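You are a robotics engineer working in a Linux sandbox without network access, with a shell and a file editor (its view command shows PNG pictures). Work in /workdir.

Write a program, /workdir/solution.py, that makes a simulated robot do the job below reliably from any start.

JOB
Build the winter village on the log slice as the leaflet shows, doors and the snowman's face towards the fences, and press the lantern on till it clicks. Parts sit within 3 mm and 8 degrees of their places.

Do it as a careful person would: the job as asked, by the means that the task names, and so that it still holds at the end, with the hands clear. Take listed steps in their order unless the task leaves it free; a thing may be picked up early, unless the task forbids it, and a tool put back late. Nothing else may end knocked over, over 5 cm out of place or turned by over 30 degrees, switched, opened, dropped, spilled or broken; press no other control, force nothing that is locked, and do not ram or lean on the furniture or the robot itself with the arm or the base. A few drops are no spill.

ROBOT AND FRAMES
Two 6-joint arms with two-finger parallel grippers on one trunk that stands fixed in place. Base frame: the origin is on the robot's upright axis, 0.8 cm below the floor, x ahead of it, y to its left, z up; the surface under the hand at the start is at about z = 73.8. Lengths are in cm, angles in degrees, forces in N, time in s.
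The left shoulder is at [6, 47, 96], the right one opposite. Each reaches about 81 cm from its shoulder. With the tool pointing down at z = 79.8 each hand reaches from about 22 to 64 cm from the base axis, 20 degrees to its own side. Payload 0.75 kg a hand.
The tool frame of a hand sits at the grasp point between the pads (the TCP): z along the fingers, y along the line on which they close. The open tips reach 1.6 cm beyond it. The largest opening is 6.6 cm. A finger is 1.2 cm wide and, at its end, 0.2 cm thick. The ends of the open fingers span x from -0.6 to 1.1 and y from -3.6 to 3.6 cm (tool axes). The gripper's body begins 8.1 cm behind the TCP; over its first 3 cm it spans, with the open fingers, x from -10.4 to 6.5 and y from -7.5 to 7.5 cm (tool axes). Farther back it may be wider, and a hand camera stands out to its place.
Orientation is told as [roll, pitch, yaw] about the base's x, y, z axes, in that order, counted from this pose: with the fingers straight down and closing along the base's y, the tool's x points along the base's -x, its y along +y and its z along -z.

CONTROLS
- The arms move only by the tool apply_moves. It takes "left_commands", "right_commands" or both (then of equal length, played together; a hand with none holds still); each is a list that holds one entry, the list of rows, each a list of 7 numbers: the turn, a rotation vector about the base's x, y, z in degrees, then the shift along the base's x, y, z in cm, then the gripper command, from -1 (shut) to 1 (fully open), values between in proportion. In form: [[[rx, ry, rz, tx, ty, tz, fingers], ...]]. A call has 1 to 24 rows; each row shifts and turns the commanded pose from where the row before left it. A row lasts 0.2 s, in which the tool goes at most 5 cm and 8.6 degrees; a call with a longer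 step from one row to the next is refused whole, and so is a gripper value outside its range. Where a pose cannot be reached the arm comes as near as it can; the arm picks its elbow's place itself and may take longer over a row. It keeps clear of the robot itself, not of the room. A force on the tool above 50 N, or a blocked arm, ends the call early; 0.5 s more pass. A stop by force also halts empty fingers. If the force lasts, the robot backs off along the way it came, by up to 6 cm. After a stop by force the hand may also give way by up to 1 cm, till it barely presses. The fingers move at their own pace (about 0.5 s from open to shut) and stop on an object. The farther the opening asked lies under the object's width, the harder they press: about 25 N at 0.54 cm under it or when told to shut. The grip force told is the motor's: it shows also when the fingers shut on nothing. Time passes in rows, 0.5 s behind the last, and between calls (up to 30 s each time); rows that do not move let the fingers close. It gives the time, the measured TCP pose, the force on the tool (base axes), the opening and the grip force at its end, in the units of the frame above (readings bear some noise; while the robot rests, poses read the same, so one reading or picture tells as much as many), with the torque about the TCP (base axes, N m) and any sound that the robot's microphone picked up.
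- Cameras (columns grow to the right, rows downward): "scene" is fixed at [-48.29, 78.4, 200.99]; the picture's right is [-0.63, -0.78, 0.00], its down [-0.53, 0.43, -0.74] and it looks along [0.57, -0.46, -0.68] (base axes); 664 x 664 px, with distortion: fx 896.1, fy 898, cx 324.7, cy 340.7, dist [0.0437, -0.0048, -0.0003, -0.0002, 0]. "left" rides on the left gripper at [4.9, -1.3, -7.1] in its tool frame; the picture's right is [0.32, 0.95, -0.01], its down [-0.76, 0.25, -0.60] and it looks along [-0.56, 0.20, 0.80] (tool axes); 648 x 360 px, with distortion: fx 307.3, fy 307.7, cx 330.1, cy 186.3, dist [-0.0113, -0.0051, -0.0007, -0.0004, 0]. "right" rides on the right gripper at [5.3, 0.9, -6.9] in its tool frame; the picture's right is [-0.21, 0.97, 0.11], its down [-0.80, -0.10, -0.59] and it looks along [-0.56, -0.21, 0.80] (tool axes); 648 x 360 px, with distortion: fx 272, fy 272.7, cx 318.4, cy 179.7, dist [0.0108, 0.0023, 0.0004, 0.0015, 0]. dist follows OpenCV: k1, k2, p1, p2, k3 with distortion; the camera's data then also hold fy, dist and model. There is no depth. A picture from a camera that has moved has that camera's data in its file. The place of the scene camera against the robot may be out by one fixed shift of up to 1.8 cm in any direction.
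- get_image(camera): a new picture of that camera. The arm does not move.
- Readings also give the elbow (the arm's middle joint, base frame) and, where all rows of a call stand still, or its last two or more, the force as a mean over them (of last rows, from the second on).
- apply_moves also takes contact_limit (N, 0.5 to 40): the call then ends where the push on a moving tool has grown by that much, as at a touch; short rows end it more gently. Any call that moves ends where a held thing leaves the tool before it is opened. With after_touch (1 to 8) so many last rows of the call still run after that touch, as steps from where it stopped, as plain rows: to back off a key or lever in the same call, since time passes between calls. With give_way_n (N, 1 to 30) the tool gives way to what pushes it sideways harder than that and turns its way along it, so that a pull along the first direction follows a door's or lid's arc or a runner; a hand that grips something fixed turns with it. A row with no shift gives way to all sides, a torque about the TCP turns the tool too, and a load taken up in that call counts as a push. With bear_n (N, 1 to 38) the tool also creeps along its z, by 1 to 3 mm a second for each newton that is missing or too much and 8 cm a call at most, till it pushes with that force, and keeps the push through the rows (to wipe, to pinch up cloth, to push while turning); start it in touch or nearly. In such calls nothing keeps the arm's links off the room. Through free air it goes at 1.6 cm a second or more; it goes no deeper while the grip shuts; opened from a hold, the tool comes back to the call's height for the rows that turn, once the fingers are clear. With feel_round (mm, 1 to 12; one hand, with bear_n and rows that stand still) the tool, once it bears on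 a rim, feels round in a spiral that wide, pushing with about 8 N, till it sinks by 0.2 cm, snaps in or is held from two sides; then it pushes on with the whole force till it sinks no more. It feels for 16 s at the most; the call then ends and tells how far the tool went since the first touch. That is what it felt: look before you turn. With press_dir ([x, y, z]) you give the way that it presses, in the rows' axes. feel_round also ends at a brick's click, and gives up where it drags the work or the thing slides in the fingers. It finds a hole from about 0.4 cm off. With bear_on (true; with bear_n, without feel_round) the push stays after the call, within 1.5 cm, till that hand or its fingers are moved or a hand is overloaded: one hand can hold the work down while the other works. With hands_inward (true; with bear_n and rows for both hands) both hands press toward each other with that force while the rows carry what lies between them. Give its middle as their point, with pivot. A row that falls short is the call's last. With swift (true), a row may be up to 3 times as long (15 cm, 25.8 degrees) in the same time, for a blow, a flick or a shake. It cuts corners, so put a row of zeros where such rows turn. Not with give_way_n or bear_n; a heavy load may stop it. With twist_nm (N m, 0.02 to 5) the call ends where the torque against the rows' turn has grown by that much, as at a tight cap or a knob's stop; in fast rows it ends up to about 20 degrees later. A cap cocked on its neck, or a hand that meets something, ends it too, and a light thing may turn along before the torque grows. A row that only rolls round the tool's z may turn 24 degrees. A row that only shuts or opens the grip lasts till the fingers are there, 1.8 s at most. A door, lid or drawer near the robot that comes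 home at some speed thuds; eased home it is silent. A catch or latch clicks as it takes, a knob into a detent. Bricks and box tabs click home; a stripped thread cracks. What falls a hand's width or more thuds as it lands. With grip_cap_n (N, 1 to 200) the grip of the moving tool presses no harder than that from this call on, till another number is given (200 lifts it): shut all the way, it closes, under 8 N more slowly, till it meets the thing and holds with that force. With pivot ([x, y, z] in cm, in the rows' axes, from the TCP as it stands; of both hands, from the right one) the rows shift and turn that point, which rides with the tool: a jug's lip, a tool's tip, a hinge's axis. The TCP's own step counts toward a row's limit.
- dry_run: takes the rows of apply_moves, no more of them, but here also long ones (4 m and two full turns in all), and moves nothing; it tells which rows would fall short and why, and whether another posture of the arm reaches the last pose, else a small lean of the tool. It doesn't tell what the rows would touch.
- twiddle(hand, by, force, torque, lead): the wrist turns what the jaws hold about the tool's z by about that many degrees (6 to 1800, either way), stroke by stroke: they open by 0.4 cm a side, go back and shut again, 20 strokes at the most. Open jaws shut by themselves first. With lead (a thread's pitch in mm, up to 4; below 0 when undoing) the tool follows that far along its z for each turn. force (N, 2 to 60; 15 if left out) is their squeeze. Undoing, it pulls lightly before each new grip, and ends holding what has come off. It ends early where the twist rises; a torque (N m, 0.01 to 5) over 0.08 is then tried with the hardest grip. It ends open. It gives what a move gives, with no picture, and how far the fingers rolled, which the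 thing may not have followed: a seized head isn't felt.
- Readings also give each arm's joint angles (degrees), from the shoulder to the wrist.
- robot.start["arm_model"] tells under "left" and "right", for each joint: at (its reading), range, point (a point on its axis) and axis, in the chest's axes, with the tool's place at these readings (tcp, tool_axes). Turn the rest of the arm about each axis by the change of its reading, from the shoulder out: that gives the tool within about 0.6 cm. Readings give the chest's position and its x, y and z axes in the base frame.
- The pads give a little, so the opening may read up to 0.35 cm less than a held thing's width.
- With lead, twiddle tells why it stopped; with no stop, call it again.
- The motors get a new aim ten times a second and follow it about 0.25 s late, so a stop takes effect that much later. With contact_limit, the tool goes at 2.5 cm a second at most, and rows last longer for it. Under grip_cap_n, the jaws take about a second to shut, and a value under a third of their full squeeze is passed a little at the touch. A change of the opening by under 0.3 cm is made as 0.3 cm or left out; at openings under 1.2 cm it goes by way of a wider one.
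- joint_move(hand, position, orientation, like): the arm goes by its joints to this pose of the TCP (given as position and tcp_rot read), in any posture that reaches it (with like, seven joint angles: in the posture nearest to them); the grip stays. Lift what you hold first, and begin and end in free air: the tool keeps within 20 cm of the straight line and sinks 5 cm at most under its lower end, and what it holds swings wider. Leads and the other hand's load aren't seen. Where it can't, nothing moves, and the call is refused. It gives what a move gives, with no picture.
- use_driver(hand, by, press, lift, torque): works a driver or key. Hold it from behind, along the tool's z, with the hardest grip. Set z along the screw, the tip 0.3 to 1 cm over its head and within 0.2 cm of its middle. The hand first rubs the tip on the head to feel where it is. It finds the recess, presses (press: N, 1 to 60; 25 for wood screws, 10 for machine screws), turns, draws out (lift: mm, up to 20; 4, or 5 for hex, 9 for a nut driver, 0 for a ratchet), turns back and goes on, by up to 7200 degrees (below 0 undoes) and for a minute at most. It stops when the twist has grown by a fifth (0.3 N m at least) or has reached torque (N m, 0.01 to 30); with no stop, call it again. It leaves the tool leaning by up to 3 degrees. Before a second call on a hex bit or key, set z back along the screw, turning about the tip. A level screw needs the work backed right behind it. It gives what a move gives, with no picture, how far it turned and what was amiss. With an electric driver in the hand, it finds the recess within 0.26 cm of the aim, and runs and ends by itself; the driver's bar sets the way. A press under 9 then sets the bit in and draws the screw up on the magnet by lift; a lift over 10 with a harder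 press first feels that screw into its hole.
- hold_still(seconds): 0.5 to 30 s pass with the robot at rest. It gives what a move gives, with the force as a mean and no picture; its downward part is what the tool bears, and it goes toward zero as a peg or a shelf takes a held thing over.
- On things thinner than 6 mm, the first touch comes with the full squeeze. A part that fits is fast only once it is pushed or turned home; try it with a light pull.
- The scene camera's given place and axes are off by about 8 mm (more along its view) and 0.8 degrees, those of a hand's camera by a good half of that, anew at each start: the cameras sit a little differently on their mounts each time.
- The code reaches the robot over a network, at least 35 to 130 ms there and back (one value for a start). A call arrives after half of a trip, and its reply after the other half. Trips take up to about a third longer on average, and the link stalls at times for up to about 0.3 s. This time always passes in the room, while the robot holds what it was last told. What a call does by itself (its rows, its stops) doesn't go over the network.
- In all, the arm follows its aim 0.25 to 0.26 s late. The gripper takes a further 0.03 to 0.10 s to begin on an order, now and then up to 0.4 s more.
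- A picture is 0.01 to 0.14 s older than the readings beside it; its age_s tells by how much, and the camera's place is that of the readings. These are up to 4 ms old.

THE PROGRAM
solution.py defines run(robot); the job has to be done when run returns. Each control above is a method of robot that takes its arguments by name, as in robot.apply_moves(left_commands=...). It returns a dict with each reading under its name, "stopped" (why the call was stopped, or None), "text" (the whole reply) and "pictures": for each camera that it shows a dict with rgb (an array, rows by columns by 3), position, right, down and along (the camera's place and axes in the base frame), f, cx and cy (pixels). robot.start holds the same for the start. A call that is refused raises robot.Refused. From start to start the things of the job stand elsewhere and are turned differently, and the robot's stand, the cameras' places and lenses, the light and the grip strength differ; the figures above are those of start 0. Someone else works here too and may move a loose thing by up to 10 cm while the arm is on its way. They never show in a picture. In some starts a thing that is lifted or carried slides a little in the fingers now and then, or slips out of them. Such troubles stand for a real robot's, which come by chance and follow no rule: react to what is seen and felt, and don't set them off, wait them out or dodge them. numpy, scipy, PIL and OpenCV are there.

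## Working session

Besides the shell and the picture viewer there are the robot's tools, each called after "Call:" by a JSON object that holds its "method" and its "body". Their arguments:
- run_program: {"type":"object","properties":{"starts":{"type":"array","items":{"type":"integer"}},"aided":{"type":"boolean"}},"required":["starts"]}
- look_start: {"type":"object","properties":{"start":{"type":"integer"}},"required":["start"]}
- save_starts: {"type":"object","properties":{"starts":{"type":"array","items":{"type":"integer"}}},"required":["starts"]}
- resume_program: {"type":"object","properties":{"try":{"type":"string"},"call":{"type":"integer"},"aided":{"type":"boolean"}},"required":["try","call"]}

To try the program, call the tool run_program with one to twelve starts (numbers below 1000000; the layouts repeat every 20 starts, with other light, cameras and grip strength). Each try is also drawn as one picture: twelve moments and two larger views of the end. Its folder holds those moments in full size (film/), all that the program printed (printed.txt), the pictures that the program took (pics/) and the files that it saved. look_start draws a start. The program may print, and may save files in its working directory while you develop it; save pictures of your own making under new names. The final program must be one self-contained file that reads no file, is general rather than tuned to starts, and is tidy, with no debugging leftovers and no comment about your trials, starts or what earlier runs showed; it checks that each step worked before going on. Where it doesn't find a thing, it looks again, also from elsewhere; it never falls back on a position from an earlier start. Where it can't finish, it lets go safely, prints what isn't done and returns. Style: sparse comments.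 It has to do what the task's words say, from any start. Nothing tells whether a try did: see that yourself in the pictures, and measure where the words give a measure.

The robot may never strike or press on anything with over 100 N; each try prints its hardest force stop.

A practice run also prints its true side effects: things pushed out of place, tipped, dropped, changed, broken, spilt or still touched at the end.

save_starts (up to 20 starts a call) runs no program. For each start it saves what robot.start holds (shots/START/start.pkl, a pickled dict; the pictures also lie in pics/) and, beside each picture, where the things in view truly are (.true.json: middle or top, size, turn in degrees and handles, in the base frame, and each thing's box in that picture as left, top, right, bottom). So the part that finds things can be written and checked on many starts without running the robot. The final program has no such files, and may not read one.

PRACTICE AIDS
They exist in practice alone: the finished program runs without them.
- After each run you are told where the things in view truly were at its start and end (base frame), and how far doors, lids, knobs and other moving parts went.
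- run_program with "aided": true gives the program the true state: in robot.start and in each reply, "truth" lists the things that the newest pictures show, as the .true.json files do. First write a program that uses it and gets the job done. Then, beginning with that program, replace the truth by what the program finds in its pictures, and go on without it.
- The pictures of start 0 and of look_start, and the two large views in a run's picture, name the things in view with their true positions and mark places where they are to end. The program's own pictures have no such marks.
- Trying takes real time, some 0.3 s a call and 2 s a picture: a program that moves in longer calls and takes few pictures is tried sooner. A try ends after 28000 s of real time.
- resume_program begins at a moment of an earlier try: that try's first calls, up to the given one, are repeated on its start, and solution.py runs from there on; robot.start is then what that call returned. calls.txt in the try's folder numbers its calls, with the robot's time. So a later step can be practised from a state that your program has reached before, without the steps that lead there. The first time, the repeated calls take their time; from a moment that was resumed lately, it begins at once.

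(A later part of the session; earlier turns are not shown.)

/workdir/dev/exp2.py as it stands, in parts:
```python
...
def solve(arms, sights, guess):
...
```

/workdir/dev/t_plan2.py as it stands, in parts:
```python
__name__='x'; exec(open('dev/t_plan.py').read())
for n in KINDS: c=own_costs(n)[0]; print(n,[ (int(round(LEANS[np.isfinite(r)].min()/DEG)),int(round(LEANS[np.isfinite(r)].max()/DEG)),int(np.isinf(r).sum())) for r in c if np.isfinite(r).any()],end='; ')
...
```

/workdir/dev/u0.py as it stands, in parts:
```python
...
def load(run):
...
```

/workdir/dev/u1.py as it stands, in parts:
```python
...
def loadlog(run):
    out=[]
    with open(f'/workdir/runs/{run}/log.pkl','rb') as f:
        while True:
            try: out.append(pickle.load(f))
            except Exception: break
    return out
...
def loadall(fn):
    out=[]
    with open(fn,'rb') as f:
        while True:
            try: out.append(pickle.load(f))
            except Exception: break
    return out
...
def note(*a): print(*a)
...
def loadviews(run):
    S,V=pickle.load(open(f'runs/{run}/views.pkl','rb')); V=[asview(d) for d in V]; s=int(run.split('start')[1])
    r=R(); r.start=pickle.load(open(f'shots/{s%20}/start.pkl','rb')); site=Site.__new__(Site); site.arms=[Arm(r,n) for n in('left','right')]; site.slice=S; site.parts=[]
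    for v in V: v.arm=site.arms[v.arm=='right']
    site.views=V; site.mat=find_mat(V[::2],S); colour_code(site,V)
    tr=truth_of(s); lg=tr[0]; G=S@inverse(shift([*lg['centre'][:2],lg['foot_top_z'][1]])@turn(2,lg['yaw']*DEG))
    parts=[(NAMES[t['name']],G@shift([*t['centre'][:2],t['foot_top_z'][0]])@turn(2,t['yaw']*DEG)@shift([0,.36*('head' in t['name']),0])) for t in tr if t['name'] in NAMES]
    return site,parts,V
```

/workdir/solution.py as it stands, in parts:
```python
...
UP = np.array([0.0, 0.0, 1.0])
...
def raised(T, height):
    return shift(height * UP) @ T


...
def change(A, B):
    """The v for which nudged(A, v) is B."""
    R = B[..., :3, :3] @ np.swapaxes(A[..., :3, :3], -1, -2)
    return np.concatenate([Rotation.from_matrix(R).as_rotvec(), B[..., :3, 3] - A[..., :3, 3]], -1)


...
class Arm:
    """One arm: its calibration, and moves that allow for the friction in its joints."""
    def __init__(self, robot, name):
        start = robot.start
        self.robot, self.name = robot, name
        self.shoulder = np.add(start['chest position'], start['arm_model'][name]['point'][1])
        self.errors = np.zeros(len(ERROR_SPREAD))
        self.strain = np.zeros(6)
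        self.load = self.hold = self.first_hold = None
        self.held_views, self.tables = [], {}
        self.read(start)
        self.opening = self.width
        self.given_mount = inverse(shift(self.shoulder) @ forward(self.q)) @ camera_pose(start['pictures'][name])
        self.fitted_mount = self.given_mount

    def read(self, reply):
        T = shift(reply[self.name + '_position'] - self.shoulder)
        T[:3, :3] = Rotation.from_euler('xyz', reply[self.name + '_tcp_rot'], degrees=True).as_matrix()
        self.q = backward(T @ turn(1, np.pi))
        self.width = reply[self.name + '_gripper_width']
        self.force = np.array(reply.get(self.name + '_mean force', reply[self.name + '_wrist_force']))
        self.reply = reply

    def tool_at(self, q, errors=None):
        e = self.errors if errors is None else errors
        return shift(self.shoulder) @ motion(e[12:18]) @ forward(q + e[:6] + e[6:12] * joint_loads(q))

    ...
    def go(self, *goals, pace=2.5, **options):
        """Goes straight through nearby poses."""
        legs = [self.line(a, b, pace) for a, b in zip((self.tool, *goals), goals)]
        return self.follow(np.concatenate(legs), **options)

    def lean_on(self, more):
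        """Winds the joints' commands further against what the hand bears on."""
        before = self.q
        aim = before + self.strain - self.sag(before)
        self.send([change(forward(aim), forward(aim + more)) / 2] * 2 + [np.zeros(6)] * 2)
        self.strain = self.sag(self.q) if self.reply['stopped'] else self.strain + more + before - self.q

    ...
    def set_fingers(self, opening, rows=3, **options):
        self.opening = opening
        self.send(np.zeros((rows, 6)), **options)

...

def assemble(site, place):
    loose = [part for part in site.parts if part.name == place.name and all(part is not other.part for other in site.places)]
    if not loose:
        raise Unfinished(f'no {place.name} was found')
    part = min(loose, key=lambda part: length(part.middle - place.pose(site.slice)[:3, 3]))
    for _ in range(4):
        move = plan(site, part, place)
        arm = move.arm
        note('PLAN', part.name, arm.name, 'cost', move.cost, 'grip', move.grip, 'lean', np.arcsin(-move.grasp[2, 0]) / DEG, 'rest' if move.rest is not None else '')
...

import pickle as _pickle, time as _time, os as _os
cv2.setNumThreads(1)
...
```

View /workdir/tmp/a.jpg

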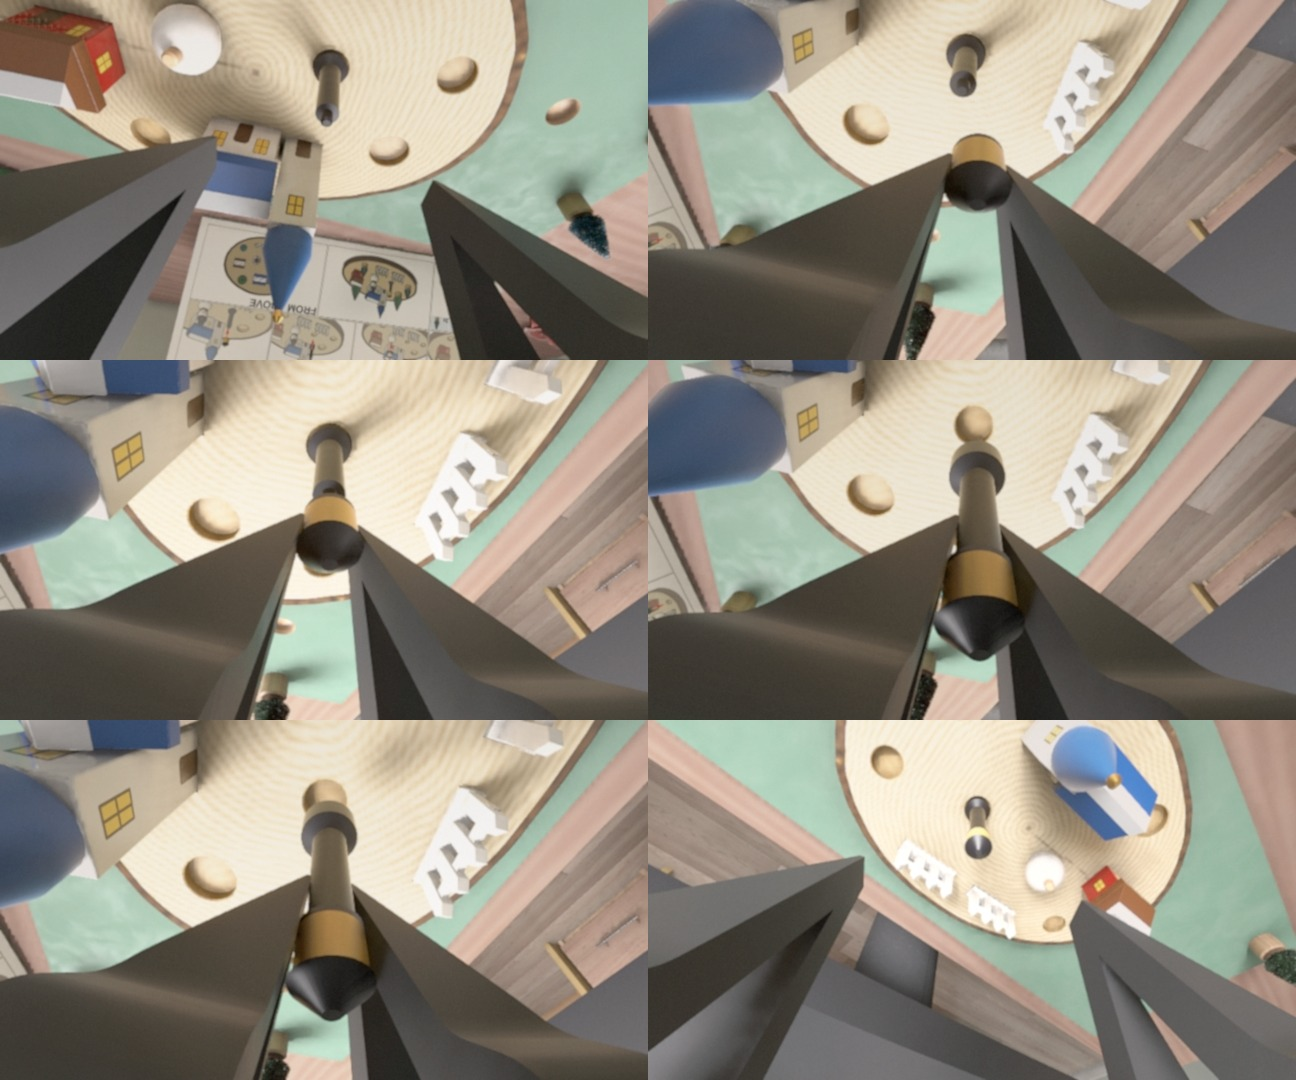

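```bash
cd /workdir && grep -v -e 'hold met' -e ' slice 0' -e '   front' runs/010_start0/notes.txt | cut -c1-130 | head -120
```

```text
  24    39    2 left 9 [-0.    0.57 -0.22  3.47  0.83  4.58] [45.55  5.02 77.37] -89.39
  48    83    3 right 9 [-0.25  0.47 -0.39 -0.14  2.8  -1.03] [44.58  4.13 77.36] -90.59
  93   156    6   found cottage 1.52 [ 60.88 -15.06  74.93]
  93   156    6   found blue roof 1.88 [45.01 26.75 74.96]
  93   156    6   found brown roof 1.90 [ 51.76 -20.    74.91]
  93   156    7   found spire 1.98 [40.19 36.06 74.94]
  93   156    7   found tower 1.49 [26.52 35.22 74.88]
  93   156    8   found church 1.42 [52.51 28.53 74.91]
  93   156    8   found snowman body 1.87 [ 45.52 -28.8   74.9 ]
  93   156    8   found snowman head 1.32 [ 44.23 -22.67  74.94]
 104   183   12   search snowman head 4 1.62 (array([ 44.2 , -22.69,  74.97]), np.float64(0.999996804683697))
 104   183   12   found fence 1.74 [30.45 21.31 75.06]
 104   183   12   found fence 1.62 [ 37.62 -25.84  75.02]
 104   183   13   found spruce 2.20 [48.12 41.06 74.91]
 104   183   13   found spruce 2.05 [ 55.31 -27.25  74.93]
 104   183   13   found fir 2.43 [34.28 34.28 75.  ]
 104   183   13   found fir 2.15 [34.35 34.5  74.79]
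 104   183   13   found lamp post 2.52 [35.45 26.83 74.1 ]
 104   183   13   found lantern 1.28 [ 37.23 -12.83  74.89]
 104   183   14   found hat 1.73 [ 40.51 -34.23  74.97]
 104   183   14 PLAN fence left cost 0.05 grip 0 lean 0.00 
 107   196   14    track fence met 0.65 score 1.79 [-0.02  0.28 -0.13  0.05  0.08 -0.01]
 109   197   14    track fence met 0.69 score 1.64 [ 0.07  0.17  0.01  0.08 -0.1  -0.36]
 111   199   14    track fence met 0.72 score 1.81 [ 0.07  0.06 -0.02 -0.03  0.04 -0.19]
 113   202   14   gripped 0.51 miss [ 0.36 -0.72 -1.57] [ 0.79 -1.06  1.34]
 123   214   14   at mouth [-0.41 -1.03  5.38] way [1. 1.] [-0.    0.03  0.03]
 124   218   14   slid in [ 2.22  1.85 -1.39] [-6.   6.8  7.9]
 125   224   14   wiggled [ 1.48  0.9  -4.61] [-4.4  5.9  2.8]
 126   226   14   down [2.11 1.67 0.54] [ 8.8 -9.   0. ]
 126   226   14  RESULT fence True attempt 0
 133   240   14    track fence met 0.66 score 0.10 [ 0.37  0.64 -0.07 -1.31  1.66 -0.35]
 144   261   15   search fence 16 0.90 (array([36.45,  8.92, 77.38]), np.float64(0.9999974098865531))
 155   284   17   search fence 4 0.84 (array([36.46,  8.98, 77.4 ]), np.float64(0.9999973379190047))
 155   284   17   sits fence [ 0.55 -0.87  8.79] tilt 0.15 turned 0.01
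 155   284   17 PLAN fence left cost 0.05 grip 0 lean 0.00 
 158   292   17    track fence met 0.54 score 0.85 [-0.06  0.44  0.19  0.03  3.23 -0.12]
 160   294   17    track fence met 0.53 score 1.01 [ 0.01  0.23  0.03  0.01  1.74 -0.41]
 162   296   17    track fence met 0.55 score 1.06 [ 0.2   0.03 -0.05  0.1  -0.08 -1.14]
 164   299   17   gripped 0.51 miss [-0.27  0.07 -2.71] [-0.14 -2.45  3.76]
 167   301   17   SLID
 172   310   17   SLID
 174   312   17   at mouth [-0.91 -0.07  5.77] way [1. 1.] [ 0.41 -0.45 -0.09]
 175   316   17   slid in [ 0.67  0.2  -5.33] [-1.2  0.7  2.9]
 176   319   17   down [ 1.51  0.32 -0.18] [  8.1 -10.5  -2.7]
 176   319   17  RESULT fence True attempt 0
 183   333   17    track fence met 0.64 score 0.23 [ 0.86  0.33  0.11 -0.55  1.06  0.74]
 194   353   19   search fence 16 0.90 (array([36.5 ,  8.86, 77.38]), np.float64(0.9999991711442799))
 205   377   20   search fence 4 0.83 (array([36.48,  8.87, 77.36]), np.float64(0.9999982844467935))
 205   377   20   sits fence [ 0.83 -0.89  8.34] tilt 0.13 turned 0.19
 205   377   20 PLAN fence left cost 0.05 grip 0 lean 0.00 
 208   385   20    track fence met 0.46 score 0.80 [ 0.02 -0.   -0.56  0.82  0.3  -0.19]
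 210   386   20    track fence met 0.46 score 0.62 [-0.02 -0.11  0.3   0.08  0.06 -0.14]
 212   388   20    track fence met 0.48 score 0.89 [ 0.03 -0.28  0.36  0.12  1.09 -0.31]
 213   390   20   gripped 0.51 miss [-0.59  0.45 -0.59] [-0.7   0.28  0.28]
 219   399   21   SLID
 223   403   21   at mouth [1.36 0.   5.09] way [1. 1.] [-0.71  0.06  0.26]
 224   406   21   slid in [ 0.39  1.05 -5.69] [ 5.  -4.9  8.4]
 225   410   21   down [0.82 1.26 2.29] [ 8.4 -9.2 -0.3]
 231   415   21   at mouth [-0.04 -1.32  5.22] way [1. 1.] [-0.04  0.19  0.21]
 232   419   21   slid in [ 2.55  2.37 -0.1 ] [-4.6  5.4  9. ]
 234   425   21   wiggled [ 2.08  1.25 -3.89] [-0.7   1.88 -6.1 ]
 235   428   21   down [2.81 2.11 2.66] [ 8.2 -9.9  0.3]
 237   430   21   SLID
 241   433   21   at mouth [-0.44  1.08  6.26] way [ 1. -1.] [-0.05 -0.03 -0.18]
 242   437   21   slid in [ 0.98 -0.26 -4.89] [ 4.9 -3.3  3.9]
 243   441   21   down [0.57 0.01 0.15] [-4.5  5.   2.7]
 243   441   21  RESULT fence True attempt 2
 250   454   21    track fence met 0.68 score 0.32 [ 0.39  0.83 -0.15 -0.05  0.44  0.47]
 261   475   22   search fence 16 0.83 (array([36.69,  8.37, 77.39]), np.float64(0.999996358320891))
 272   498   24   search fence 4 0.79 (array([36.68,  7.94, 77.4 ]), np.float64(0.9999605142610464))
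 272   498   24   sits fence [ 4.66 -1.02  8.75] tilt 0.82 turned 0.34
 272   498   24 PLAN fence left cost 0.05 grip 0 lean 0.00 
 275   506   24    track fence met 0.45 score 0.67 [-0.04  0.4   0.44  0.34 -0.44  0.01]
 277   508   24    track fence met 0.47 score 0.82 [ 0.15  0.52  0.17  0.1  -4.87 -0.05]
 279   510   24    track fence met 0.43 score 0.37 [ 0.12  0.05  0.23  0.02 -0.24 -0.55]
 291   530   25   search fence 16 0.73 (array([36.72,  8.37, 77.37]), np.float64(0.9999981945142675))
 302   554   27   search fence 4 0.88 (array([36.7 ,  8.37, 77.35]), np.float64(0.9999983037201218))
 302   554   27   sits fence [ 0.54 -0.79  8.15] tilt 0.14 turned 0.26
 302   554   27 UNFINISHED the fence does not go into its place
 302   554   27 PLAN fence left cost 0.19 grip 0 lean 5.00 
 304   557   27    track fence met 0.56 score 1.09 [ 0.07  0.32  0.4   0.89 -1.06 -0.19]
 306   559   27    track fence met 0.56 score 1.03 [ 0.03  0.56 -0.08 -0.35  0.   -0.57]
 308   561   27    track fence met 0.57 score 0.75 [ 0.22  0.07  0.06 -0.13  0.39 -0.58]
 309   563   27   gripped 0.51 miss [ 0.23  1.09 -0.66] [ 0.39  1.12 -0.22]
 312   565   27   SLID
 319   576   27   at mouth [-0.59 -0.61  4.1 ] way [1. 1.] [0.17 0.06 0.06]
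 320   579   27   slid in [ 0.14 -0.09 -6.08] [-11.7  13.9   1.6]
 321   582   27   down [0.69 0.08 0.61] [ 11.  -14.6  -0.7]
 321   582   27  RESULT fence True attempt 0
 327   591   27    track fence met 0.62 score 0.00 [ 0.26  1.03  0.34  0.29  0.59 -0.89]
 338   611   28   search fence 16 0.70 (array([36.81,  0.54, 77.34]), np.float64(0.9999997394365547))
 349   633   30   search fence 4 0.86 (array([36.79,  0.59, 77.36]), np.float64(0.999977678494309))
 349   633   30   sits fence [ 0.16 -0.52  8.33] tilt 0.70 turned 0.34
 349   633   30 PLAN fence left cost 0.20 grip 0 lean 5.00 
 351   640   30    track fence met 0.59 score 1.06 [-0.09  0.07  0.26  0.16  4.38 -0.21]
 353   642   30    track fence met 0.54 score 0.92 [ 0.01 -0.03  0.17 -0.06  0.19 -0.19]
 355   644   30    track fence met 0.52 score 0.82 [-0.02  0.01 -0.    0.1  -1.79 -0.44]
 356   646   30   gripped 0.51 miss [-0.15 -1.33 -0.16] [-0.11 -1.47  0.53]
 359   648   30   SLID
 365   653   30   at mouth [-0.69  1.22  5.6 ] way [1. 1.] [ 0.23 -0.    0.12]
 366   657   30   slid in [ 1.78  1.06 -4.93] [-3.3  2.8  3. ]
 367   660   30   down [1.94 0.86 0.63] [  9.8 -11.6  -1.9]
 367   660   30  RESULT fence True attempt 0
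 373   668   30    track fence met 0.59 score 0.12 [ 0.47  0.71  0.3  -0.38  2.13 -1.16]
 384   688   31   search fence 16 0.89 (array([36.86,  0.39, 77.37]), np.float64(0.999990341921506))
 395   711   33   search fence 4 0.71 (array([36.86,  0.45, 77.36]), np.float64(0.9999918294313812))
 395   711   33   sits fence [-0.11 -0.51  8.11] tilt 0.51 turned 0.24
 395   711   33 PLAN fence left cost 0.21 grip 0 lean 5.00 
 397   718   33    track fence met 0.47 score 0.68 [-0.02 -0.05  0.33  0.12  1.66 -0.16]
 399   720   33    track fence met 0.50 score 0.91 [ 0.01 -0.11  0.   -0.06  2.94 -0.91]
 401   722   33    track fence met 0.44 score 0.61 [ 0.11 -0.13 -0.13  0.08 -0.18 -0.8 ]
 402   723   33   gripped 0.51 miss [ 0.33 -0.32 -0.22] [ 0.08 -0.8   0.82]
 411   731   33   at mouth [-0.61 -0.39  6.18] way [1. 1.] [ 0.02 -0.11 -0.09]
 412   735   33   slid in [2.   3.32 2.85] [ 7.2 -6.7 15.7]
 413   740   33   wiggled [ 1.05  1.09 -2.55] [ 14.4 -19.4  -2.1]
 414   743   33   down [2.43 1.25 4.94] [ 10.2 -12.6   0.9]
 420   749   33   at mouth [-0.33 -1.76  5.45] way [1. 1.] [0.03 0.17 0.2 ]
 421   752   33   slid in [2.83 2.72 2.6 ] [-4.2  4.9 11.4]
 422   758   33   wiggled [ 0.98  2.51 -2.89] [ 14.7 -19.7  -1.5]
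 423   761   33   down [1.8  2.57 4.94] [ 11.3 -13.5   2.3]
```

```bash
cd /workdir && grep -e PLAN -e RESULT -e sits -e UNFIN -e gripped runs/010_start0/notes.txt | cut -c1-110 | tail -n +32; echo; grep -e PLAN -e RESULT -e sits -e UNFIN -e 'found' -e 'left 9' -e 'right ' runs/010_start6/notes.txt | cut -c1-110 | head -90
```

```text
 571  1028   42 UNFINISHED the fence does not go into its place
 571  1028   42 PLAN cottage right cost 7.81 grip 1 lean 15.00 rest
 580  1043   43   gripped 4.10 miss [-0.5   1.07 -3.94] [ 0.29 -0.12  0.9 ]
 594  1063   43   sits cottage [-28.39 -39.92   7.6 ] tilt 1.24 turned 175.00
 594  1063   43 PLAN cottage right cost 0.15 grip 0 lean 0.00 
 602  1074   43   gripped 3.10 miss [-0.09  1.64  1.34] [0.47 1.16 1.5 ]
 614  1092   43  RESULT cottage True attempt 0
 621  1106   44   sits cottage [-0.01  0.33 -0.39] tilt 0.75 turned 0.42
 621  1106   44 PLAN church left cost 2.91 grip 0 lean 20.00 
 629  1120   44   gripped 3.52 miss [ 0.11  0.36 -0.53] [ 0.18  0.9  -0.16]
 648  1149   44  RESULT church True attempt 1
 675  1202   48   sits church [0.43 0.68 5.24] tilt 0.44 turned 0.03
 675  1202   48 PLAN church left cost 3.72 grip 0 lean 25.00 
 701  1255   51   sits church [0.4  0.81 5.25] tilt 0.63 turned 0.07
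 701  1255   51 PLAN church left cost 3.70 grip 0 lean 25.00 
 727  1309   54   sits church [0.43 0.61 7.26] tilt 0.25 turned 0.02
 727  1309   54 PLAN church left cost 3.74 grip 0 lean 25.00 
 753  1362   56   sits church [0.57 0.57 4.12] tilt 0.21 turned 0.07
 753  1362   56 UNFINISHED the church does not go into its place
 753  1362   56 PLAN tower left cost 2.30 grip 0 lean -10.00 
 761  1379   57   gripped 2.69 miss [-0.05 -0.36 -1.26] [-0.23 -0.33 -0.3 ]
 773  1401   57  RESULT tower True attempt 0
 780  1415   57   sits tower [ 0.36  0.45 -1.29] tilt 0.18 turned 0.78
 780  1415   57 PLAN brown roof right cost 0.20 grip 1 lean 5.00 
 788  1429   57   gripped 4.70 miss [-0.14  0.06 -1.42] [ 0.01  0.23 -1.37]
 799  1446   57  RESULT brown roof True attempt 0
 805  1456   58   sits brown roof [-0.38  0.43 -0.2 ] tilt 0.44 turned 0.05
 805  1456   58 PLAN spire left cost 2.19 grip 0 lean -10.00 
 821  1486   58   sits spire [-281.21  -24.78 -101.9 ] tilt 0.08 turned 0.00
 821  1486   58 PLAN spire left cost 0.93 grip 0 lean 15.00 
 828  1494   58   gripped 2.78 miss [-0.41 -0.43 -0.94] [-0.2  -0.28 -0.22]
 839  1510   59  RESULT spire True attempt 0
 845  1519   59   sits spire [-0.1  -0.1  -1.51] tilt 0.59 turned 0.00
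 845  1519   59 PLAN snowman body right cost 0.69 grip 0 lean 10.00 
 854  1536   59   gripped 3.33 miss [ 0.62  0.17 -0.05] [ 0.18 -0.07  0.17]
 866  1556   59  RESULT snowman body True attempt 0
 872  1565   60   sits snowman body [-0.05  0.07 -0.81] tilt 0.14 turned 0.00
 872  1565   60 PLAN snowman head right cost 1.46 grip 0 lean 5.00 
 879  1575   60   gripped 3.01 miss [ 0.21  0.75 -0.8 ] [ 0.45  0.94 -0.55]
 902  1619   66   sits snowman head [210.61 -20.09 -55.64] tilt 0.34 turned 81.01
 902  1619   66 PLAN snowman head right cost 1.86 grip 0 lean -5.00 
 909  1631   66   gripped 2.30 miss [-0.22 -0.2  -1.2 ] [-1.03 -0.24 -1.03]
 921  1651   66  RESULT snowman head True attempt 0
1016  1844   89 UNFINISHED the snowman head cannot be found
1016  1844   89 PLAN lamp post left cost inf grip 0 lean -5.00 
1016  1844   89 UNFINISHED the lamp post cannot be brought to its place
1016  1844   90 PLAN fir left cost inf grip 0 lean -5.00 
1016  1844   90 UNFINISHED the fir cannot be brought to its place
1016  1844   90 PLAN fir left cost inf grip 0 lean -5.00 
1016  1844   90 UNFINISHED the fir cannot be brought to its place
1016  1844   90 PLAN spruce left cost inf grip 0 lean -5.00 
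1016  1844   90 UNFINISHED the spruce cannot be brought to its place
1016  1844   90 PLAN spruce left cost inf grip 0 lean -5.00 
1016  1844   90 UNFINISHED the spruce cannot be brought to its place

  24    40    2 left 9 [ 0.    0.64 -0.57  2.98  1.37  2.47] [46.13 -1.78 77.27] -78.97
  48    81    3 right 9 [ 0.63  0.06 -0.34 -1.49  0.11 -4.06] [45.48 -2.47 77.31] -79.71
  93   152    6   found cottage 2.16 [ 56.04 -22.16  74.96]
  93   152    6   found blue roof 2.05 [50.55 23.99 74.93]
  93   152    7   found brown roof 1.80 [ 46.05 -25.93  74.95]
  93   152    7   found spire 2.15 [58.45 32.9  74.92]
  93   152    7   found tower 2.02 [ 46.16 -33.05  74.86]
  93   152    8   found church 1.43 [59.91 21.83 74.92]
  93   152    8   found snowman body 1.63 [ 38.88 -32.97  74.92]
  93   152    8   found snowman head 1.68 [ 38.81 -25.51  74.95]
 104   179   12   found fence 1.61 [37.6  21.36 75.02]
 104   179   13   found fence 1.61 [37.6  21.36 75.02]
 104   179   13   found spruce 1.61 [50.74 35.02 74.93]
 104   179   13   found spruce 1.31 [38.31 32.43 74.97]
 104   179   13   found fir 1.44 [44.36 30.58 74.94]
 104   179   13   found fir 0.95 [ 55.64 -36.9   74.9 ]
 115   205   14   found lamp post 2.16 [43.25 24.69 74.09]
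 115   205   15   found lantern 1.83 [ 33.07 -16.48  74.93]
 115   205   15   found hat 1.81 [ 29.72 -32.25  74.98]
 115   205   15 PLAN fence left cost 1.14 grip 0 lean 5.00 
 176   312   18   found fence 1.54 [37.6  21.35 75.03]
 176   312   18   sits fence [-198.43   47.08  -14.84] tilt 0.11 turned 23.14
 176   312   18 PLAN fence left cost 1.14 grip 0 lean 5.00 
 191   339   19   sits fence [-198.09   47.15  -14.7 ] tilt 0.21 turned 23.14
 191   339   19 PLAN fence left cost 1.13 grip 0 lean 5.00 
 206   366   20   sits fence [-198.01   47.13  -14.7 ] tilt 0.25 turned 23.09
 206   366   20 PLAN fence left cost 1.13 grip 0 lean 5.00 
 221   393   21   sits fence [-197.96   47.08  -14.92] tilt 0.17 turned 23.12
 221   393   21 UNFINISHED the fence does not go into its place
 221   393   22 PLAN fence left cost 3.37 grip 0 lean -15.00 
 239   418   22  RESULT fence True attempt 0
 268   473   25   sits fence [156.53 -74.82 -14.53] tilt 0.16 turned 49.64
 268   473   25 PLAN fence right cost 0.05 grip 0 lean 0.00 
 348   624   28   sits fence [ -8.01 -17.51  16.89] tilt 103.98 turned 2.95
 348   624   29 PLAN fence right cost 25.18 grip 1 lean -55.00 rest
 371   662   29   sits fence [-20.23  32.8   14.87] tilt 0.33 turned 19.52
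 371   662   30 PLAN fence right cost 0.05 grip 0 lean 0.00 
 440   784   32   sits fence [-2.7   1.39  8.16] tilt 0.08 turned 0.98
 440   784   32 UNFINISHED the fence does not go into its place
 440   784   32 PLAN cottage right cost 0.18 grip 0 lean 0.00 
 507   902   35   sits cottage [-2.81  4.81  7.7 ] tilt 3.01 turned 0.19
 507   902   35 PLAN cottage right cost 0.15 grip 0 lean 0.00 
 583  1033   40   sits cottage [-3.08  3.24 19.49] tilt 84.65 turned 1.89
 583  1033   41 PLAN cottage right cost 15.35 grip 1 lean 90.00 rest
 628  1113   44   sits cottage [ 30.41 -33.16  22.22] tilt 90.13 turned 169.68
 628  1113   45 PLAN cottage right cost 14.94 grip 1 lean -45.00 rest
 651  1149   46   sits cottage [ 25.35 -45.4    7.93] tilt 1.01 turned 41.68
 651  1149   46 UNFINISHED the cottage does not go into its place
 651  1149   46 PLAN church left cost 4.88 grip 0 lean 30.00 
 671  1180   46  RESULT church True attempt 0
 677  1188   46   sits church [ 0.54  0.59 -0.08] tilt 0.43 turned 0.42
 677  1188   47 PLAN tower right cost 8.55 grip 0 lean 10.00 rest
 721  1265   49   sits tower [ 37.76 -73.37   7.16] tilt 0.05 turned 48.30
 721  1265   49 PLAN tower left cost 2.89 grip 0 lean 20.00 
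 750  1315   51   sits tower [ 37.84 -73.57   7.1 ] tilt 0.08 turned 48.39
 750  1315   51 PLAN tower left cost 2.89 grip 0 lean 20.00 
 768  1342   52   sits tower [ 38.24 -73.63   7.42] tilt 0.30 turned 48.39
 768  1342   52 PLAN tower left cost 2.90 grip 0 lean 20.00 
 832  1444   54   found tower 1.23 [46.51 -1.28 77.38]
 832  1444   54   sits tower [ 37.3  -73.24   8.84] tilt 0.30 turned 50.77
 832  1444   54 UNFINISHED the tower does not go into its place
 832  1444   54 PLAN blue roof left cost 8.96 grip 0 lean 30.00 
 954  1650   59   found blue roof 0.10 [58.98 34.31 74.92]
 965  1672   61   found blue roof 0.31 [52.78  3.52 80.07]
 976  1693   63   found blue roof 0.13 [55.16 -7.31 79.48]
 985  1710   64 UNFINISHED the blue roof cannot be found
 985  1710   65 PLAN snowman body left cost inf grip 0 lean -5.00 
 985  1710   65 UNFINISHED the snowman body cannot be brought to its place
 985  1710   65 PLAN lamp post left cost inf grip 0 lean -5.00 
 985  1710   65 UNFINISHED the lamp post cannot be brought to its place
 985  1710   65 PLAN fir left cost inf grip 0 lean -5.00 
 985  1710   65 UNFINISHED the fir cannot be brought to its place
 985  1710   65 PLAN fir left cost inf grip 0 lean -5.00 
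 985  1710   65 UNFINISHED the fir cannot be brought to its place
 985  1710   66 PLAN spruce left cost inf grip 0 lean -5.00 
 985  1710   66 UNFINISHED the spruce cannot be brought to its place
 985  1710   66 PLAN spruce left cost inf grip 0 lean -5.00 
 985  1710   66 UNFINISHED the spruce cannot be brought to its place
```

```bash
cd /workdir && awk '$1>=115 && $1<=135' runs/010_start6/notes.txt | cut -c1-150 | tail -n 8;  awk '$1>=221 && $1<=246' runs/010_start6/notes.txt | cut -c1-150; awk '$1>=268 && $1<=325' runs/010_start6/notes.txt | cut -c1-150 | head -48; awk '$1>=440 && $1<=465' runs/010_start6/notes.txt | cut -c1-150
```

```text
 115   205   14   search fir 4 1.51 (array([ 55.66, -36.85,  74.97]), np.float64(0.999962751815905))
 115   205   14   found lamp post 2.16 [43.25 24.69 74.09]
 115   205   15   found lantern 1.83 [ 33.07 -16.48  74.93]
 115   205   15   found hat 1.81 [ 29.72 -32.25  74.98]
 115   205   15 PLAN fence left cost 1.14 grip 0 lean 5.00 
 118   215   15    track fence met 0.83 score 0.27 [ 0.01  0.01 -0.1  -0.05 -0.32  0.07]
 130   234   16   search fence 16 0.40 (array([34.37,  6.22, 80.12]), np.float64(-0.00023829653597748961))
 221   393   21   search fence 16 1.49 (array([37.62, 21.3 , 75.02]), np.float64(0.999997421247395))
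 221   393   21   sits fence [-197.96   47.08  -14.92] tilt 0.17 turned 23.12
 221   393   21 UNFINISHED the fence does not go into its place
 221   393   22 PLAN fence left cost 3.37 grip 0 lean -15.00 
 223   397   22    track fence met 0.85 score 0.55 [ 0.01  0.06  0.14 -0.47  0.12  0.  ]
 225   399   22    track fence met 0.90 score 0.54 [ 0.    0.07 -0.03  0.1  -0.06 -0.05]
 227   400   22    track fence met 0.92 score 0.50 [ 0.    0.07  0.04 -0.16  0.04 -0.13]
 228   402   22   gripped 0.48 miss [ 0.05 -0.09 -1.12] [-0.71 -0.19 -0.86]
 231   404   22    hold met 0.72 slid 0.73 [-0.07  0.01  0.04  0.01  0.15  0.04] [-0.01  0.06 -0.04  0.05  0.02  0.04]
 233   408   22    hold met 0.70 slid 0.67 [-0.    0.02  0.03  0.01  0.14  0.04] [-0.    0.23 -0.07  0.55 -0.03 -0.41]
 233   408   22    slice 0.84 [-0.   -0.01 -0.01 -0.72 -0.01 -0.03]
 235   410   22    hold met 0.76 slid 0.75 [ 0.05 -0.02 -0.    0.03  0.12  0.  ] [ 0.07 -0.05  0.07  0.03 -0.05 -0.14]
 235   410   22    slice 0.89 [-0.02 -0.02  0.    0.02 -0.04 -0.02]
 237   411   22    hold met 0.74 slid 0.74 [ 0.08  0.02  0.02  0.07  0.09 -0.01] [ 0.06 -0.28  0.03 -0.05 -0.05 -0.15]
 237   411   22    slice 0.89 [-0.02 -0.01  0.01  0.06  0.04  0.08]
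 237   411   22   at mouth [0.29 0.18 4.93] way [1. 1.] [ 0.17 -0.02  0.06]
 238   415   22   slid in [ 1.42  0.76 -4.86] [-5.7  5.3  3.1]
 239   418   22   down [1.84 0.75 1.35] [ 13.6 -19.4  -0.4]
 239   418   22  RESULT fence True attempt 0
 246   431   22    slice 0.93 [ 0.07 -0.    0.28  1.25 -0.59  0.12]
 246   431   22    track fence met 0.66 score 0.00 [ 0.49  0.62  0.04 -1.3   1.54 -0.44]
 268   473   25   search fence 4 1.49 (array([ 33.51, -23.55,  75.05]), np.float64(0.9999968001810442))
 268   473   25   sits fence [156.53 -74.82 -14.53] tilt 0.16 turned 49.64
 268   473   25 PLAN fence right cost 0.05 grip 0 lean 0.00 
 270   479   25    track fence met 0.85 score 1.87 [ 0.01 -0.04 -0.23  0.15 -0.03 -0.14]
 272   481   25    track fence met 0.80 score 1.79 [ 0.05 -0.06 -0.06  0.11 -0.06 -0.13]
 274   483   25    track fence met 0.79 score 1.57 [-0.02 -0.02 -0.11  0.12  0.03  0.04]
 275   485   25   gripped 0.48 miss [ 0.36  0.11 -0.19] [ 0.32  0.35 -0.07]
 278   487   25    hold met 0.44 slid 0.68 [ 0.03  0.07  0.61  0.08  0.07 -0.  ] [ 0.08 -0.13 -0.12  0.02 -0.16  5.44]
 278   487   25   SLID
 280   492   25    hold met 0.38 slid 0.41 [-0.2   0.34 -0.31  0.09  0.2   0.02] [-0.22  0.31 -0.27  0.01  0.09  0.49]
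 280   492   25    slice 0.79 [-0.06  0.04 -0.24  0.63  0.21  0.36]
 282   494   25    hold met 0.34 slid 0.34 [-0.21  0.47 -0.43  0.15  0.22 -0.01] [ 0.22  0.29 -0.51  0.2  -0.06 -0.14]
 282   494   25    slice 0.76 [ 0.01 -0.   -0.11  0.4   0.03  0.  ]
 284   496   25    hold met 0.28 slid 0.45 [-0.12  0.49 -0.41  0.19  0.2  -0.  ] [-0.53  6.16  0.03  2.16  0.04 -2.58]
 284   496   25   SLID
 284   496   25    slice 0.83 [ 0.    0.01  0.23 -0.15 -0.09 -0.13]
 284   496   25   at mouth [-3.46  4.46  5.92] way [-1.  1.] [ 6.47  0.25 -1.19]
 286   506   25   slid in [0.48 3.5  4.64] [-0.8 -7.6 25.3]
 288   512   25   wiggled [-0.17  2.49  4.22] [13.99 13.53 13.01]
 290   514   25    hold met 0.41 slid 0.50 [ 0.09  0.08  0.07 -0.1  -0.07 -0.03] [-0.44  4.06 -0.09  0.81  0.09 -1.41]
 290   514   25    slice 0.61 [-0.01 -0.01 -0.15 -0.69  0.54  0.29]
 292   516   25    hold met 0.29 slid 0.35 [ 0.3   0.15 -0.1  -0.12 -0.05 -0.01] [-0.93  4.45 -0.32  0.79  0.16 -0.47]
 292   516   25    slice 0.74 [-0.01 -0.    0.05 -0.18  0.02 -0.08]
 294   517   26    hold met 0.39 slid 0.38 [ 0.55  0.25 -0.15 -0.1  -0.1   0.01] [-0.17  2.46  0.19  0.85 -0.2   1.59]
 294   517   26    slice 0.70 [ 0.03 -0.   -0.04  0.17 -0.21 -0.09]
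 294   517   26   at mouth [-0.1   0.19  5.69] way [-1.  1.] [0.29 0.27 0.14]
 295   521   26   slid in [-2.27  4.35  4.45] [ 2.7  2.5 15. ]
 296   526   26   wiggled [-2.58  4.48  4.29] [ 9.6 11.5  1.9]
 298   528   26    hold met 0.25 slid 0.34 [ 0.5   0.69 -0.18 -0.12 -0.17 -0.  ] [-0.79  3.64 -0.39  0.47 -0.02 -0.08]
 298   528   26    slice 0.68 [-0.03 -0.    0.05 -0.01  0.28  0.24]
 300   530   26    hold met 0.37 slid 0.46 [ 0.47  1.11 -0.31 -0.19 -0.26 -0.06] [-0.56  2.71  0.16  0.5   0.   -0.61]
 300   530   26    slice 0.73 [-0.   -0.01 -0.01  0.05 -0.04 -0.09]
 302   531   26    hold met 0.31 slid 0.38 [ 0.37  1.1  -0.22 -0.23 -0.28 -0.06] [-0.9   3.13 -0.68  0.46  0.4   0.17]
 302   531   26    slice 0.70 [ 0.01  0.   -0.05  0.22 -0.06 -0.13]
 302   531   26   at mouth [-0.94  0.35  8.24] way [1. 1.] [ 0.24 -0.3   0.32]
 303   536   26   slid in [-6.11 -2.58  4.73] [-9.  -3.7 16.3]
 305   542   26   wiggled [-2.3   3.43  3.78] [10.55 12.16  4.62]
 307   544   26    hold met 0.30 slid 0.38 [ 0.25  1.51 -0.29 -0.2  -0.25 -0.08] [ 0.1  -3.1  -0.18 -2.03 -0.01 -2.17]
 307   544   26    slice 0.69 [0.   0.02 0.06 0.01 0.09 0.09]
 309   545   26    hold met 0.40 slid 0.44 [ 0.31  1.47 -0.3  -0.23 -0.28 -0.08] [ 0.2  -1.7   0.58 -0.59 -0.   -2.79]
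 309   545   26    slice 0.74 [-0.   -0.01 -0.02 -0.03 -0.01 -0.05]
 311   546   26    hold met 0.40 slid 0.49 [ 0.29  1.45 -0.36 -0.28 -0.29 -0.1 ] [ 0.05 -3.36  0.26 -2.04  0.   -2.61]
 311   546   26    slice 0.72 [ 0.01  0.    0.01 -0.02 -0.11 -0.02]
 311   546   26   at mouth [-0.59  0.32  5.54] way [1. 1.] [-0.15 -0.04 -0.05]
 312   550   26   slid in [-3.35  0.75  3.93] [-0.9  2.3 13.4]
 314   556   26   wiggled [-3.38  2.15  3.62] [11.96 13.89  2.44]
 316   559   26    hold met 0.30 slid 0.31 [ 0.3   1.38 -0.33 -0.38 -0.32 -0.09] [-0.23  1.04  0.43  0.68 -0.02 -0.1 ]
 316   559   26    slice 0.76 [-0.01  0.02 -0.03  0.    0.35 -0.07]
 440   784   32   search fence 16 1.05 (array([38.68, -5.5 , 77.39]), np.float64(0.9999995923649768))
 440   784   32   sits fence [-2.7   1.39  8.16] tilt 0.08 turned 0.98
 440   784   32 UNFINISHED the fence does not go into its place
 440   784   32 PLAN cottage right cost 0.18 grip 0 lean 0.00 
 443   792   32    track cottage met 0.91 score 1.90 [-0.02  0.23 -0.04  0.22  0.84 -0.83]
 445   793   32    track cottage met 0.92 score 1.60 [-0.06  0.27 -0.15 -0.19 -0.01 -0.35]
 447   795   32    track cottage met 0.90 score 1.46 [-0.09  0.09  0.1  -0.06 -0.06  0.03]
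 448   797   32   gripped 3.10 miss [-0.56 -0.08 -0.97] [-0.44  0.22 -0.6 ]
 451   799   32    hold met 0.77 slid 0.79 [-0.12 -0.05 -0.04 -0.07 -0.07 -0.13] [ 0.02 -0.09  0.02  0.02  0.01 -0.13]
 454   806   32    hold met 0.38 slid 0.88 [-0.08 -0.36  0.11 -0.03 -0.04 -0.21] [ 0.11 -2.03 -0.11 -0.52  0.1   4.7 ]
 454   806   32   SLID
 454   806   32    slice 0.11 [ 0.05  0.02  0.29  0.97  0.03 -0.58]
 456   808   32    hold met 0.92 slid 0.92 [ 0.02 -0.01 -0.02 -0.02 -0.02  0.02] [ 0.   -0.03 -0.01 -0.02 -0.01  0.01]
 456   808   32    slice 0.08 [ 0.05  0.03 -0.42 -0.72 -0.84 -0.64]
 458   809   32    hold met 0.91 slid 0.89 [-0.03 -0.02 -0.03 -0.01  0.02  0.01] [ 0.    0.02  0.02  0.01 -0.    0.01]
 458   809   32    slice 0.11 [ 0.02  0.03 -0.15 -1.2  -2.16 -0.15]
 458   809   32   at mouth [-1.71  1.78  5.06] way [-1.  1.] [ 0.57 -0.2  -0.03]
 459   813   32   slid in [ 0.19  2.45 -0.65] [11.7  8.1 11.6]
 460   818   32   wiggled [ 1.4   0.87 -0.86] [18.7 14.7 -1.3]
 462   820   32    hold met 0.91 slid 0.90 [ 0.05  0.1   0.    0.01 -0.05  0.05] [ 0.16  1.36 -0.19  0.75 -0.11 -0.15]
 462   820   32    slice 0.08 [ 0.04  0.02 -0.01  0.23 -0.12 -0.48]
 464   822   32    hold met 0.90 slid 0.89 [ 0.1   0.69 -0.06  0.19 -0.09  0.11] [-0.03  0.79 -0.13  0.59  0.03 -0.23]
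 464   822   32    slice 0.14 [ 0.04  0.04 -0.38 -2.63 -1.37 -0.43]
```

```bash
cd /workdir && cat > dev/replay.py <<'E'
"""python3 dev/replay.py RUN: replays the run's own solution.py on its log and dumps snapshots (snaps.pkl)."""
import sys, pickle, numpy as np, os, inspect
run=sys.argv[1]; os.chdir(f'/workdir/runs/{run}')
src=open('solution.py').read().split('import pickle as _pickle')[0]
G={'__name__':'sol','note':lambda *a:None}; exec(compile(src,'solution.py','exec'),G)
f=open('log.pkl','rb'); out=open('snaps.pkl','wb')
class Refused(Exception): pass
class Rb:
    Refused=Refused; n=0
    def __init__(s): s.start=pickle.load(f)[2]
    def __getattr__(s,name):
        def call(**k):
            nm,kk,o=pickle.load(f); Rb.n+=1; assert nm==name,(Rb.n,nm,name); Rb.last=o
            if isinstance(o,str): raise Refused(o)
            return o
        return call
SITE=[]
_init=G['Site'].__init__
def init(s,r): SITE.append(s); _init(s,r)
G['Site'].__init__=init
_look=G['Arm'].look
def look(a):
    v=_look(a); s=SITE[0]; st=inspect.stack(0)
    part=next((fr.frame.f_locals['part'] for fr in st if fr.function=='assemble' and 'part' in fr.frame.f_locals),None)
    pickle.dump(dict(n=Rb.n,arm=a.name,where=[fr.function for fr in st[1:-2]],view={k:getattr(v,k) for k in('focal','middle','rgb','frame','clear','pose','q','width','tool')},
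        hold=a.hold,load=a.load and s.parts.index(a.load) if a.load in s.parts else None,part=s.parts.index(part) if part in s.parts else None,slice=s.slice,mat=s.mat,parts=[(p.name,p.pose) for p in s.parts],truth=Rb.last.get('truth'),
        cal=(a.errors,a.fitted_mount,a.given_mount,a.strain,a.shoulder)),out)
    return v
G['Arm'].look=look
try: G['run'](Rb())
except EOFError: pass
pickle.dump({a.name:a.tables.get(None) for a in SITE[0].arms},open('tables.pkl','wb'))
print(run,Rb.n)
E
(python3 dev/replay.py 010_start0; python3 dev/replay.py 010_start6) & python3 dev/replay.py 010_start2; wait; du -sh runs/010_start2/*.pkl
```

```text
not done: ['snowman head', 'hat', 'lantern', 'fir', 'fir', 'spruce', 'spruce']
010_start2 824
not done: ['fence', 'fence', 'church', 'blue roof', 'snowman head', 'hat', 'lamp post', 'lantern', 'fir', 'fir', 'spruce', 'spruce']
010_start0 1017
not done: ['fence', 'fence', 'cottage', 'tower', 'brown roof', 'blue roof', 'spire', 'snowman body', 'snowman head', 'hat', 'lamp post', 'lantern', 'fir', 'fir', 'spruce', 'spruce']
010_start6 986
204M	runs/010_start2/log.pkl
332M	runs/010_start2/snaps.pkl
7.6M	runs/010_start2/tables.pkl
```

```bash
cd /workdir && cat > dev/exp4.py <<'E'


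def run(robot):
    import os
    note('can read', os.path.exists('/workdir/dev/rec.py'), os.getcwd(), list(robot.start.keys()))
    arm = Arm.__new__(Arm); arm.robot, arm.name = robot, 'left'
    arm.errors, arm.fitted_mount, arm.given_mount, arm.strain, arm.shoulder = map(np.array, CAL); arm.hold = np.array(HOLD)
    arm.opening = 0; arm.read(robot.start)
    T0 = arm.tool; goal = T0 @ arm.hold
    def state(tag):
        arm.look()
        note(tag, (arm.tool - T0)[:3, 3] * 10, arm.width, [(t['name'], t['centre'], t['foot_top_z']) for t in robot.last['truth'] if 'lan' in t['name'] or 'post' in t['name']])
        return [t['foot_top_z'][0] for t in robot.last['truth'] if 'post' in t['name']][0] > 75.75
    def press(n):
        for step in range(n):
            rates = change(arm.tool @ arm.hold, arm.tool_at(arm.q + 1e-4 * np.eye(6)) @ arm.hold).T * 1e4
            miss = np.r_[np.cross((arm.tool @ arm.hold)[:3, 2], UP), goal[:2, 3] - (arm.tool @ arm.hold)[:2, 3], 0]
            push = -0.35 * rates[5] * [1, 1, 1, 1, 1, 0] / (rates[5] @ rates[5])
            arm.lean_on(push + 0.6 * np.linalg.solve(rates, miss))
            note('  press', (arm.tool - T0)[:3, 3] * 10, arm.force, arm.width, arm.reply['chest position'])
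    for n in (0, 1, 2, 3, 4):
        if n:
            arm.go(raised(T0, -.05), pace=.2, rest=2, touching=True); note('  down', (arm.tool - T0)[:3, 3] * 10, arm.force)
            press(n)
        arm.go(raised(T0, .4), pace=.2, rest=2)
        if state('lifted after %d' % n): break
    else:
        arm.go(T0, pace=.2, rest=2, touching=True)
        arm.set_fingers(2.6); arm.go(raised(T0, 3), pace=1); arm.set_fingers(.8); arm.go(raised(T0, 2), pace=.5, rest=2); state('above')
        arm.go(raised(T0, 1.2), pace=.2, rest=2, touching=True)
        press(12); state('pressed')
        arm.go(raised(T0, 3), pace=1); arm.set_fingers(2.6); arm.go(T0, pace=1, rest=2); arm.set_fingers(0, 4); arm.go(raised(T0, .4), pace=.2, rest=2); state('lifted after top press')
E
python3 - <<'E'
exec(open('dev/u1.py').read())
s=[x for x in loadall('runs/010_start2/snaps.pkl') if x['n']==649][0]
open('tmp/cal.py','w').write('\nCAL=%r\nHOLD=%r\n'%([c.tolist() for c in s['cal']],s['hold'].tolist()))
E
cat dev/src/*.py tmp/cal.py dev/exp4.py dev/rec.py > solution.py
```

```text
(no output)
```

Call:
{"method": "resume_program", "body": {"try": "010_start2", "call": 651, "aided": true}}

```text
start 2: the program ran to its end; ended at 1151 s after 50 calls; force stops 0; side effects: vil lantern is still touched; picture: runs/011_start2/film.png
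truly, at the start (base frame, cm): log slice middle [44.1, 12.2, 75.2], turned -86.0 degrees; white church middle [58.2, 31.2, 76.6], turned 6.0 degrees; white tower middle [34.9, 41.7, 78.6], turned -20.0 degrees; red cottage middle [54.3, -15.0, 76.3], turned -120.0 degrees; blue church roof middle [48.5, 34.1, 75.5], turned -50.0 degrees; brown cottage roof middle [45.5, -16.1, 75.5], turned 76.0 degrees; blue spire middle [45.7, -25.4, 76.5], turned -5.0 degrees; tall green fir middle [39.3, 44.5, 78.4], turned -158.0 degrees; tall green fir middle [54.8, -23.5, 78.4], turned 104.0 degrees; small teal spruce middle [58.8, 40.4, 77.4], turned -131.0 degrees; small teal spruce middle [48.5, 44.2, 77.4], turned -6.0 degrees; snowman body middle [38.8, -21.2, 76.4], turned -92.0 degrees; snowman head middle [36.5, -15.6, 75.6], turned -55.0 degrees; top hat middle [32.1, -21.3, 74.9], turned 74.0 degrees; lamp post middle [40.8, 34.8, 76.5], turned 46.0 degrees; short picket fence middle [33.0, 33.8, 76.1], turned 150.0 degrees
truly, at the end (base frame, cm): log slice middle [44.1, 12.0, 75.2], turned -86.0 degrees; white church middle [50.1, 12.1, 78.2], turned -86.0 degrees; white tower middle [49.8, 16.4, 80.2], turned -85.0 degrees; red cottage middle [45.4, 1.6, 77.9], turned -86.0 degrees; blue church roof middle [50.1, 12.1, 81.5], turned 94.0 degrees; brown cottage roof middle [45.4, 1.6, 80.9], turned -85.0 degrees; blue spire middle [49.8, 16.5, 86.5], turned -108.0 degrees; tall green fir middle [39.3, 44.5, 78.4], turned -158.0 degrees; small teal spruce middle [58.8, 40.4, 77.4], turned -131.0 degrees; small teal spruce middle [48.5, 44.2, 77.4], turned -6.0 degrees; snowman body middle [42.6, 8.4, 78.0], turned 130.0 degrees; snowman head middle [36.6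, -15.6, 75.6], turned -52.0 degrees; top hat middle [32.2, -21.3, 74.9], turned 74.0 degrees; lamp post middle [42.4, 16.4, 78.9], turned -150.0 degrees; short picket fence middle [36.1, 8.6, 77.7], turned -86.0 degrees; short picket fence middle [35.6, 16.3, 77.7], turned 94.0 degrees
```

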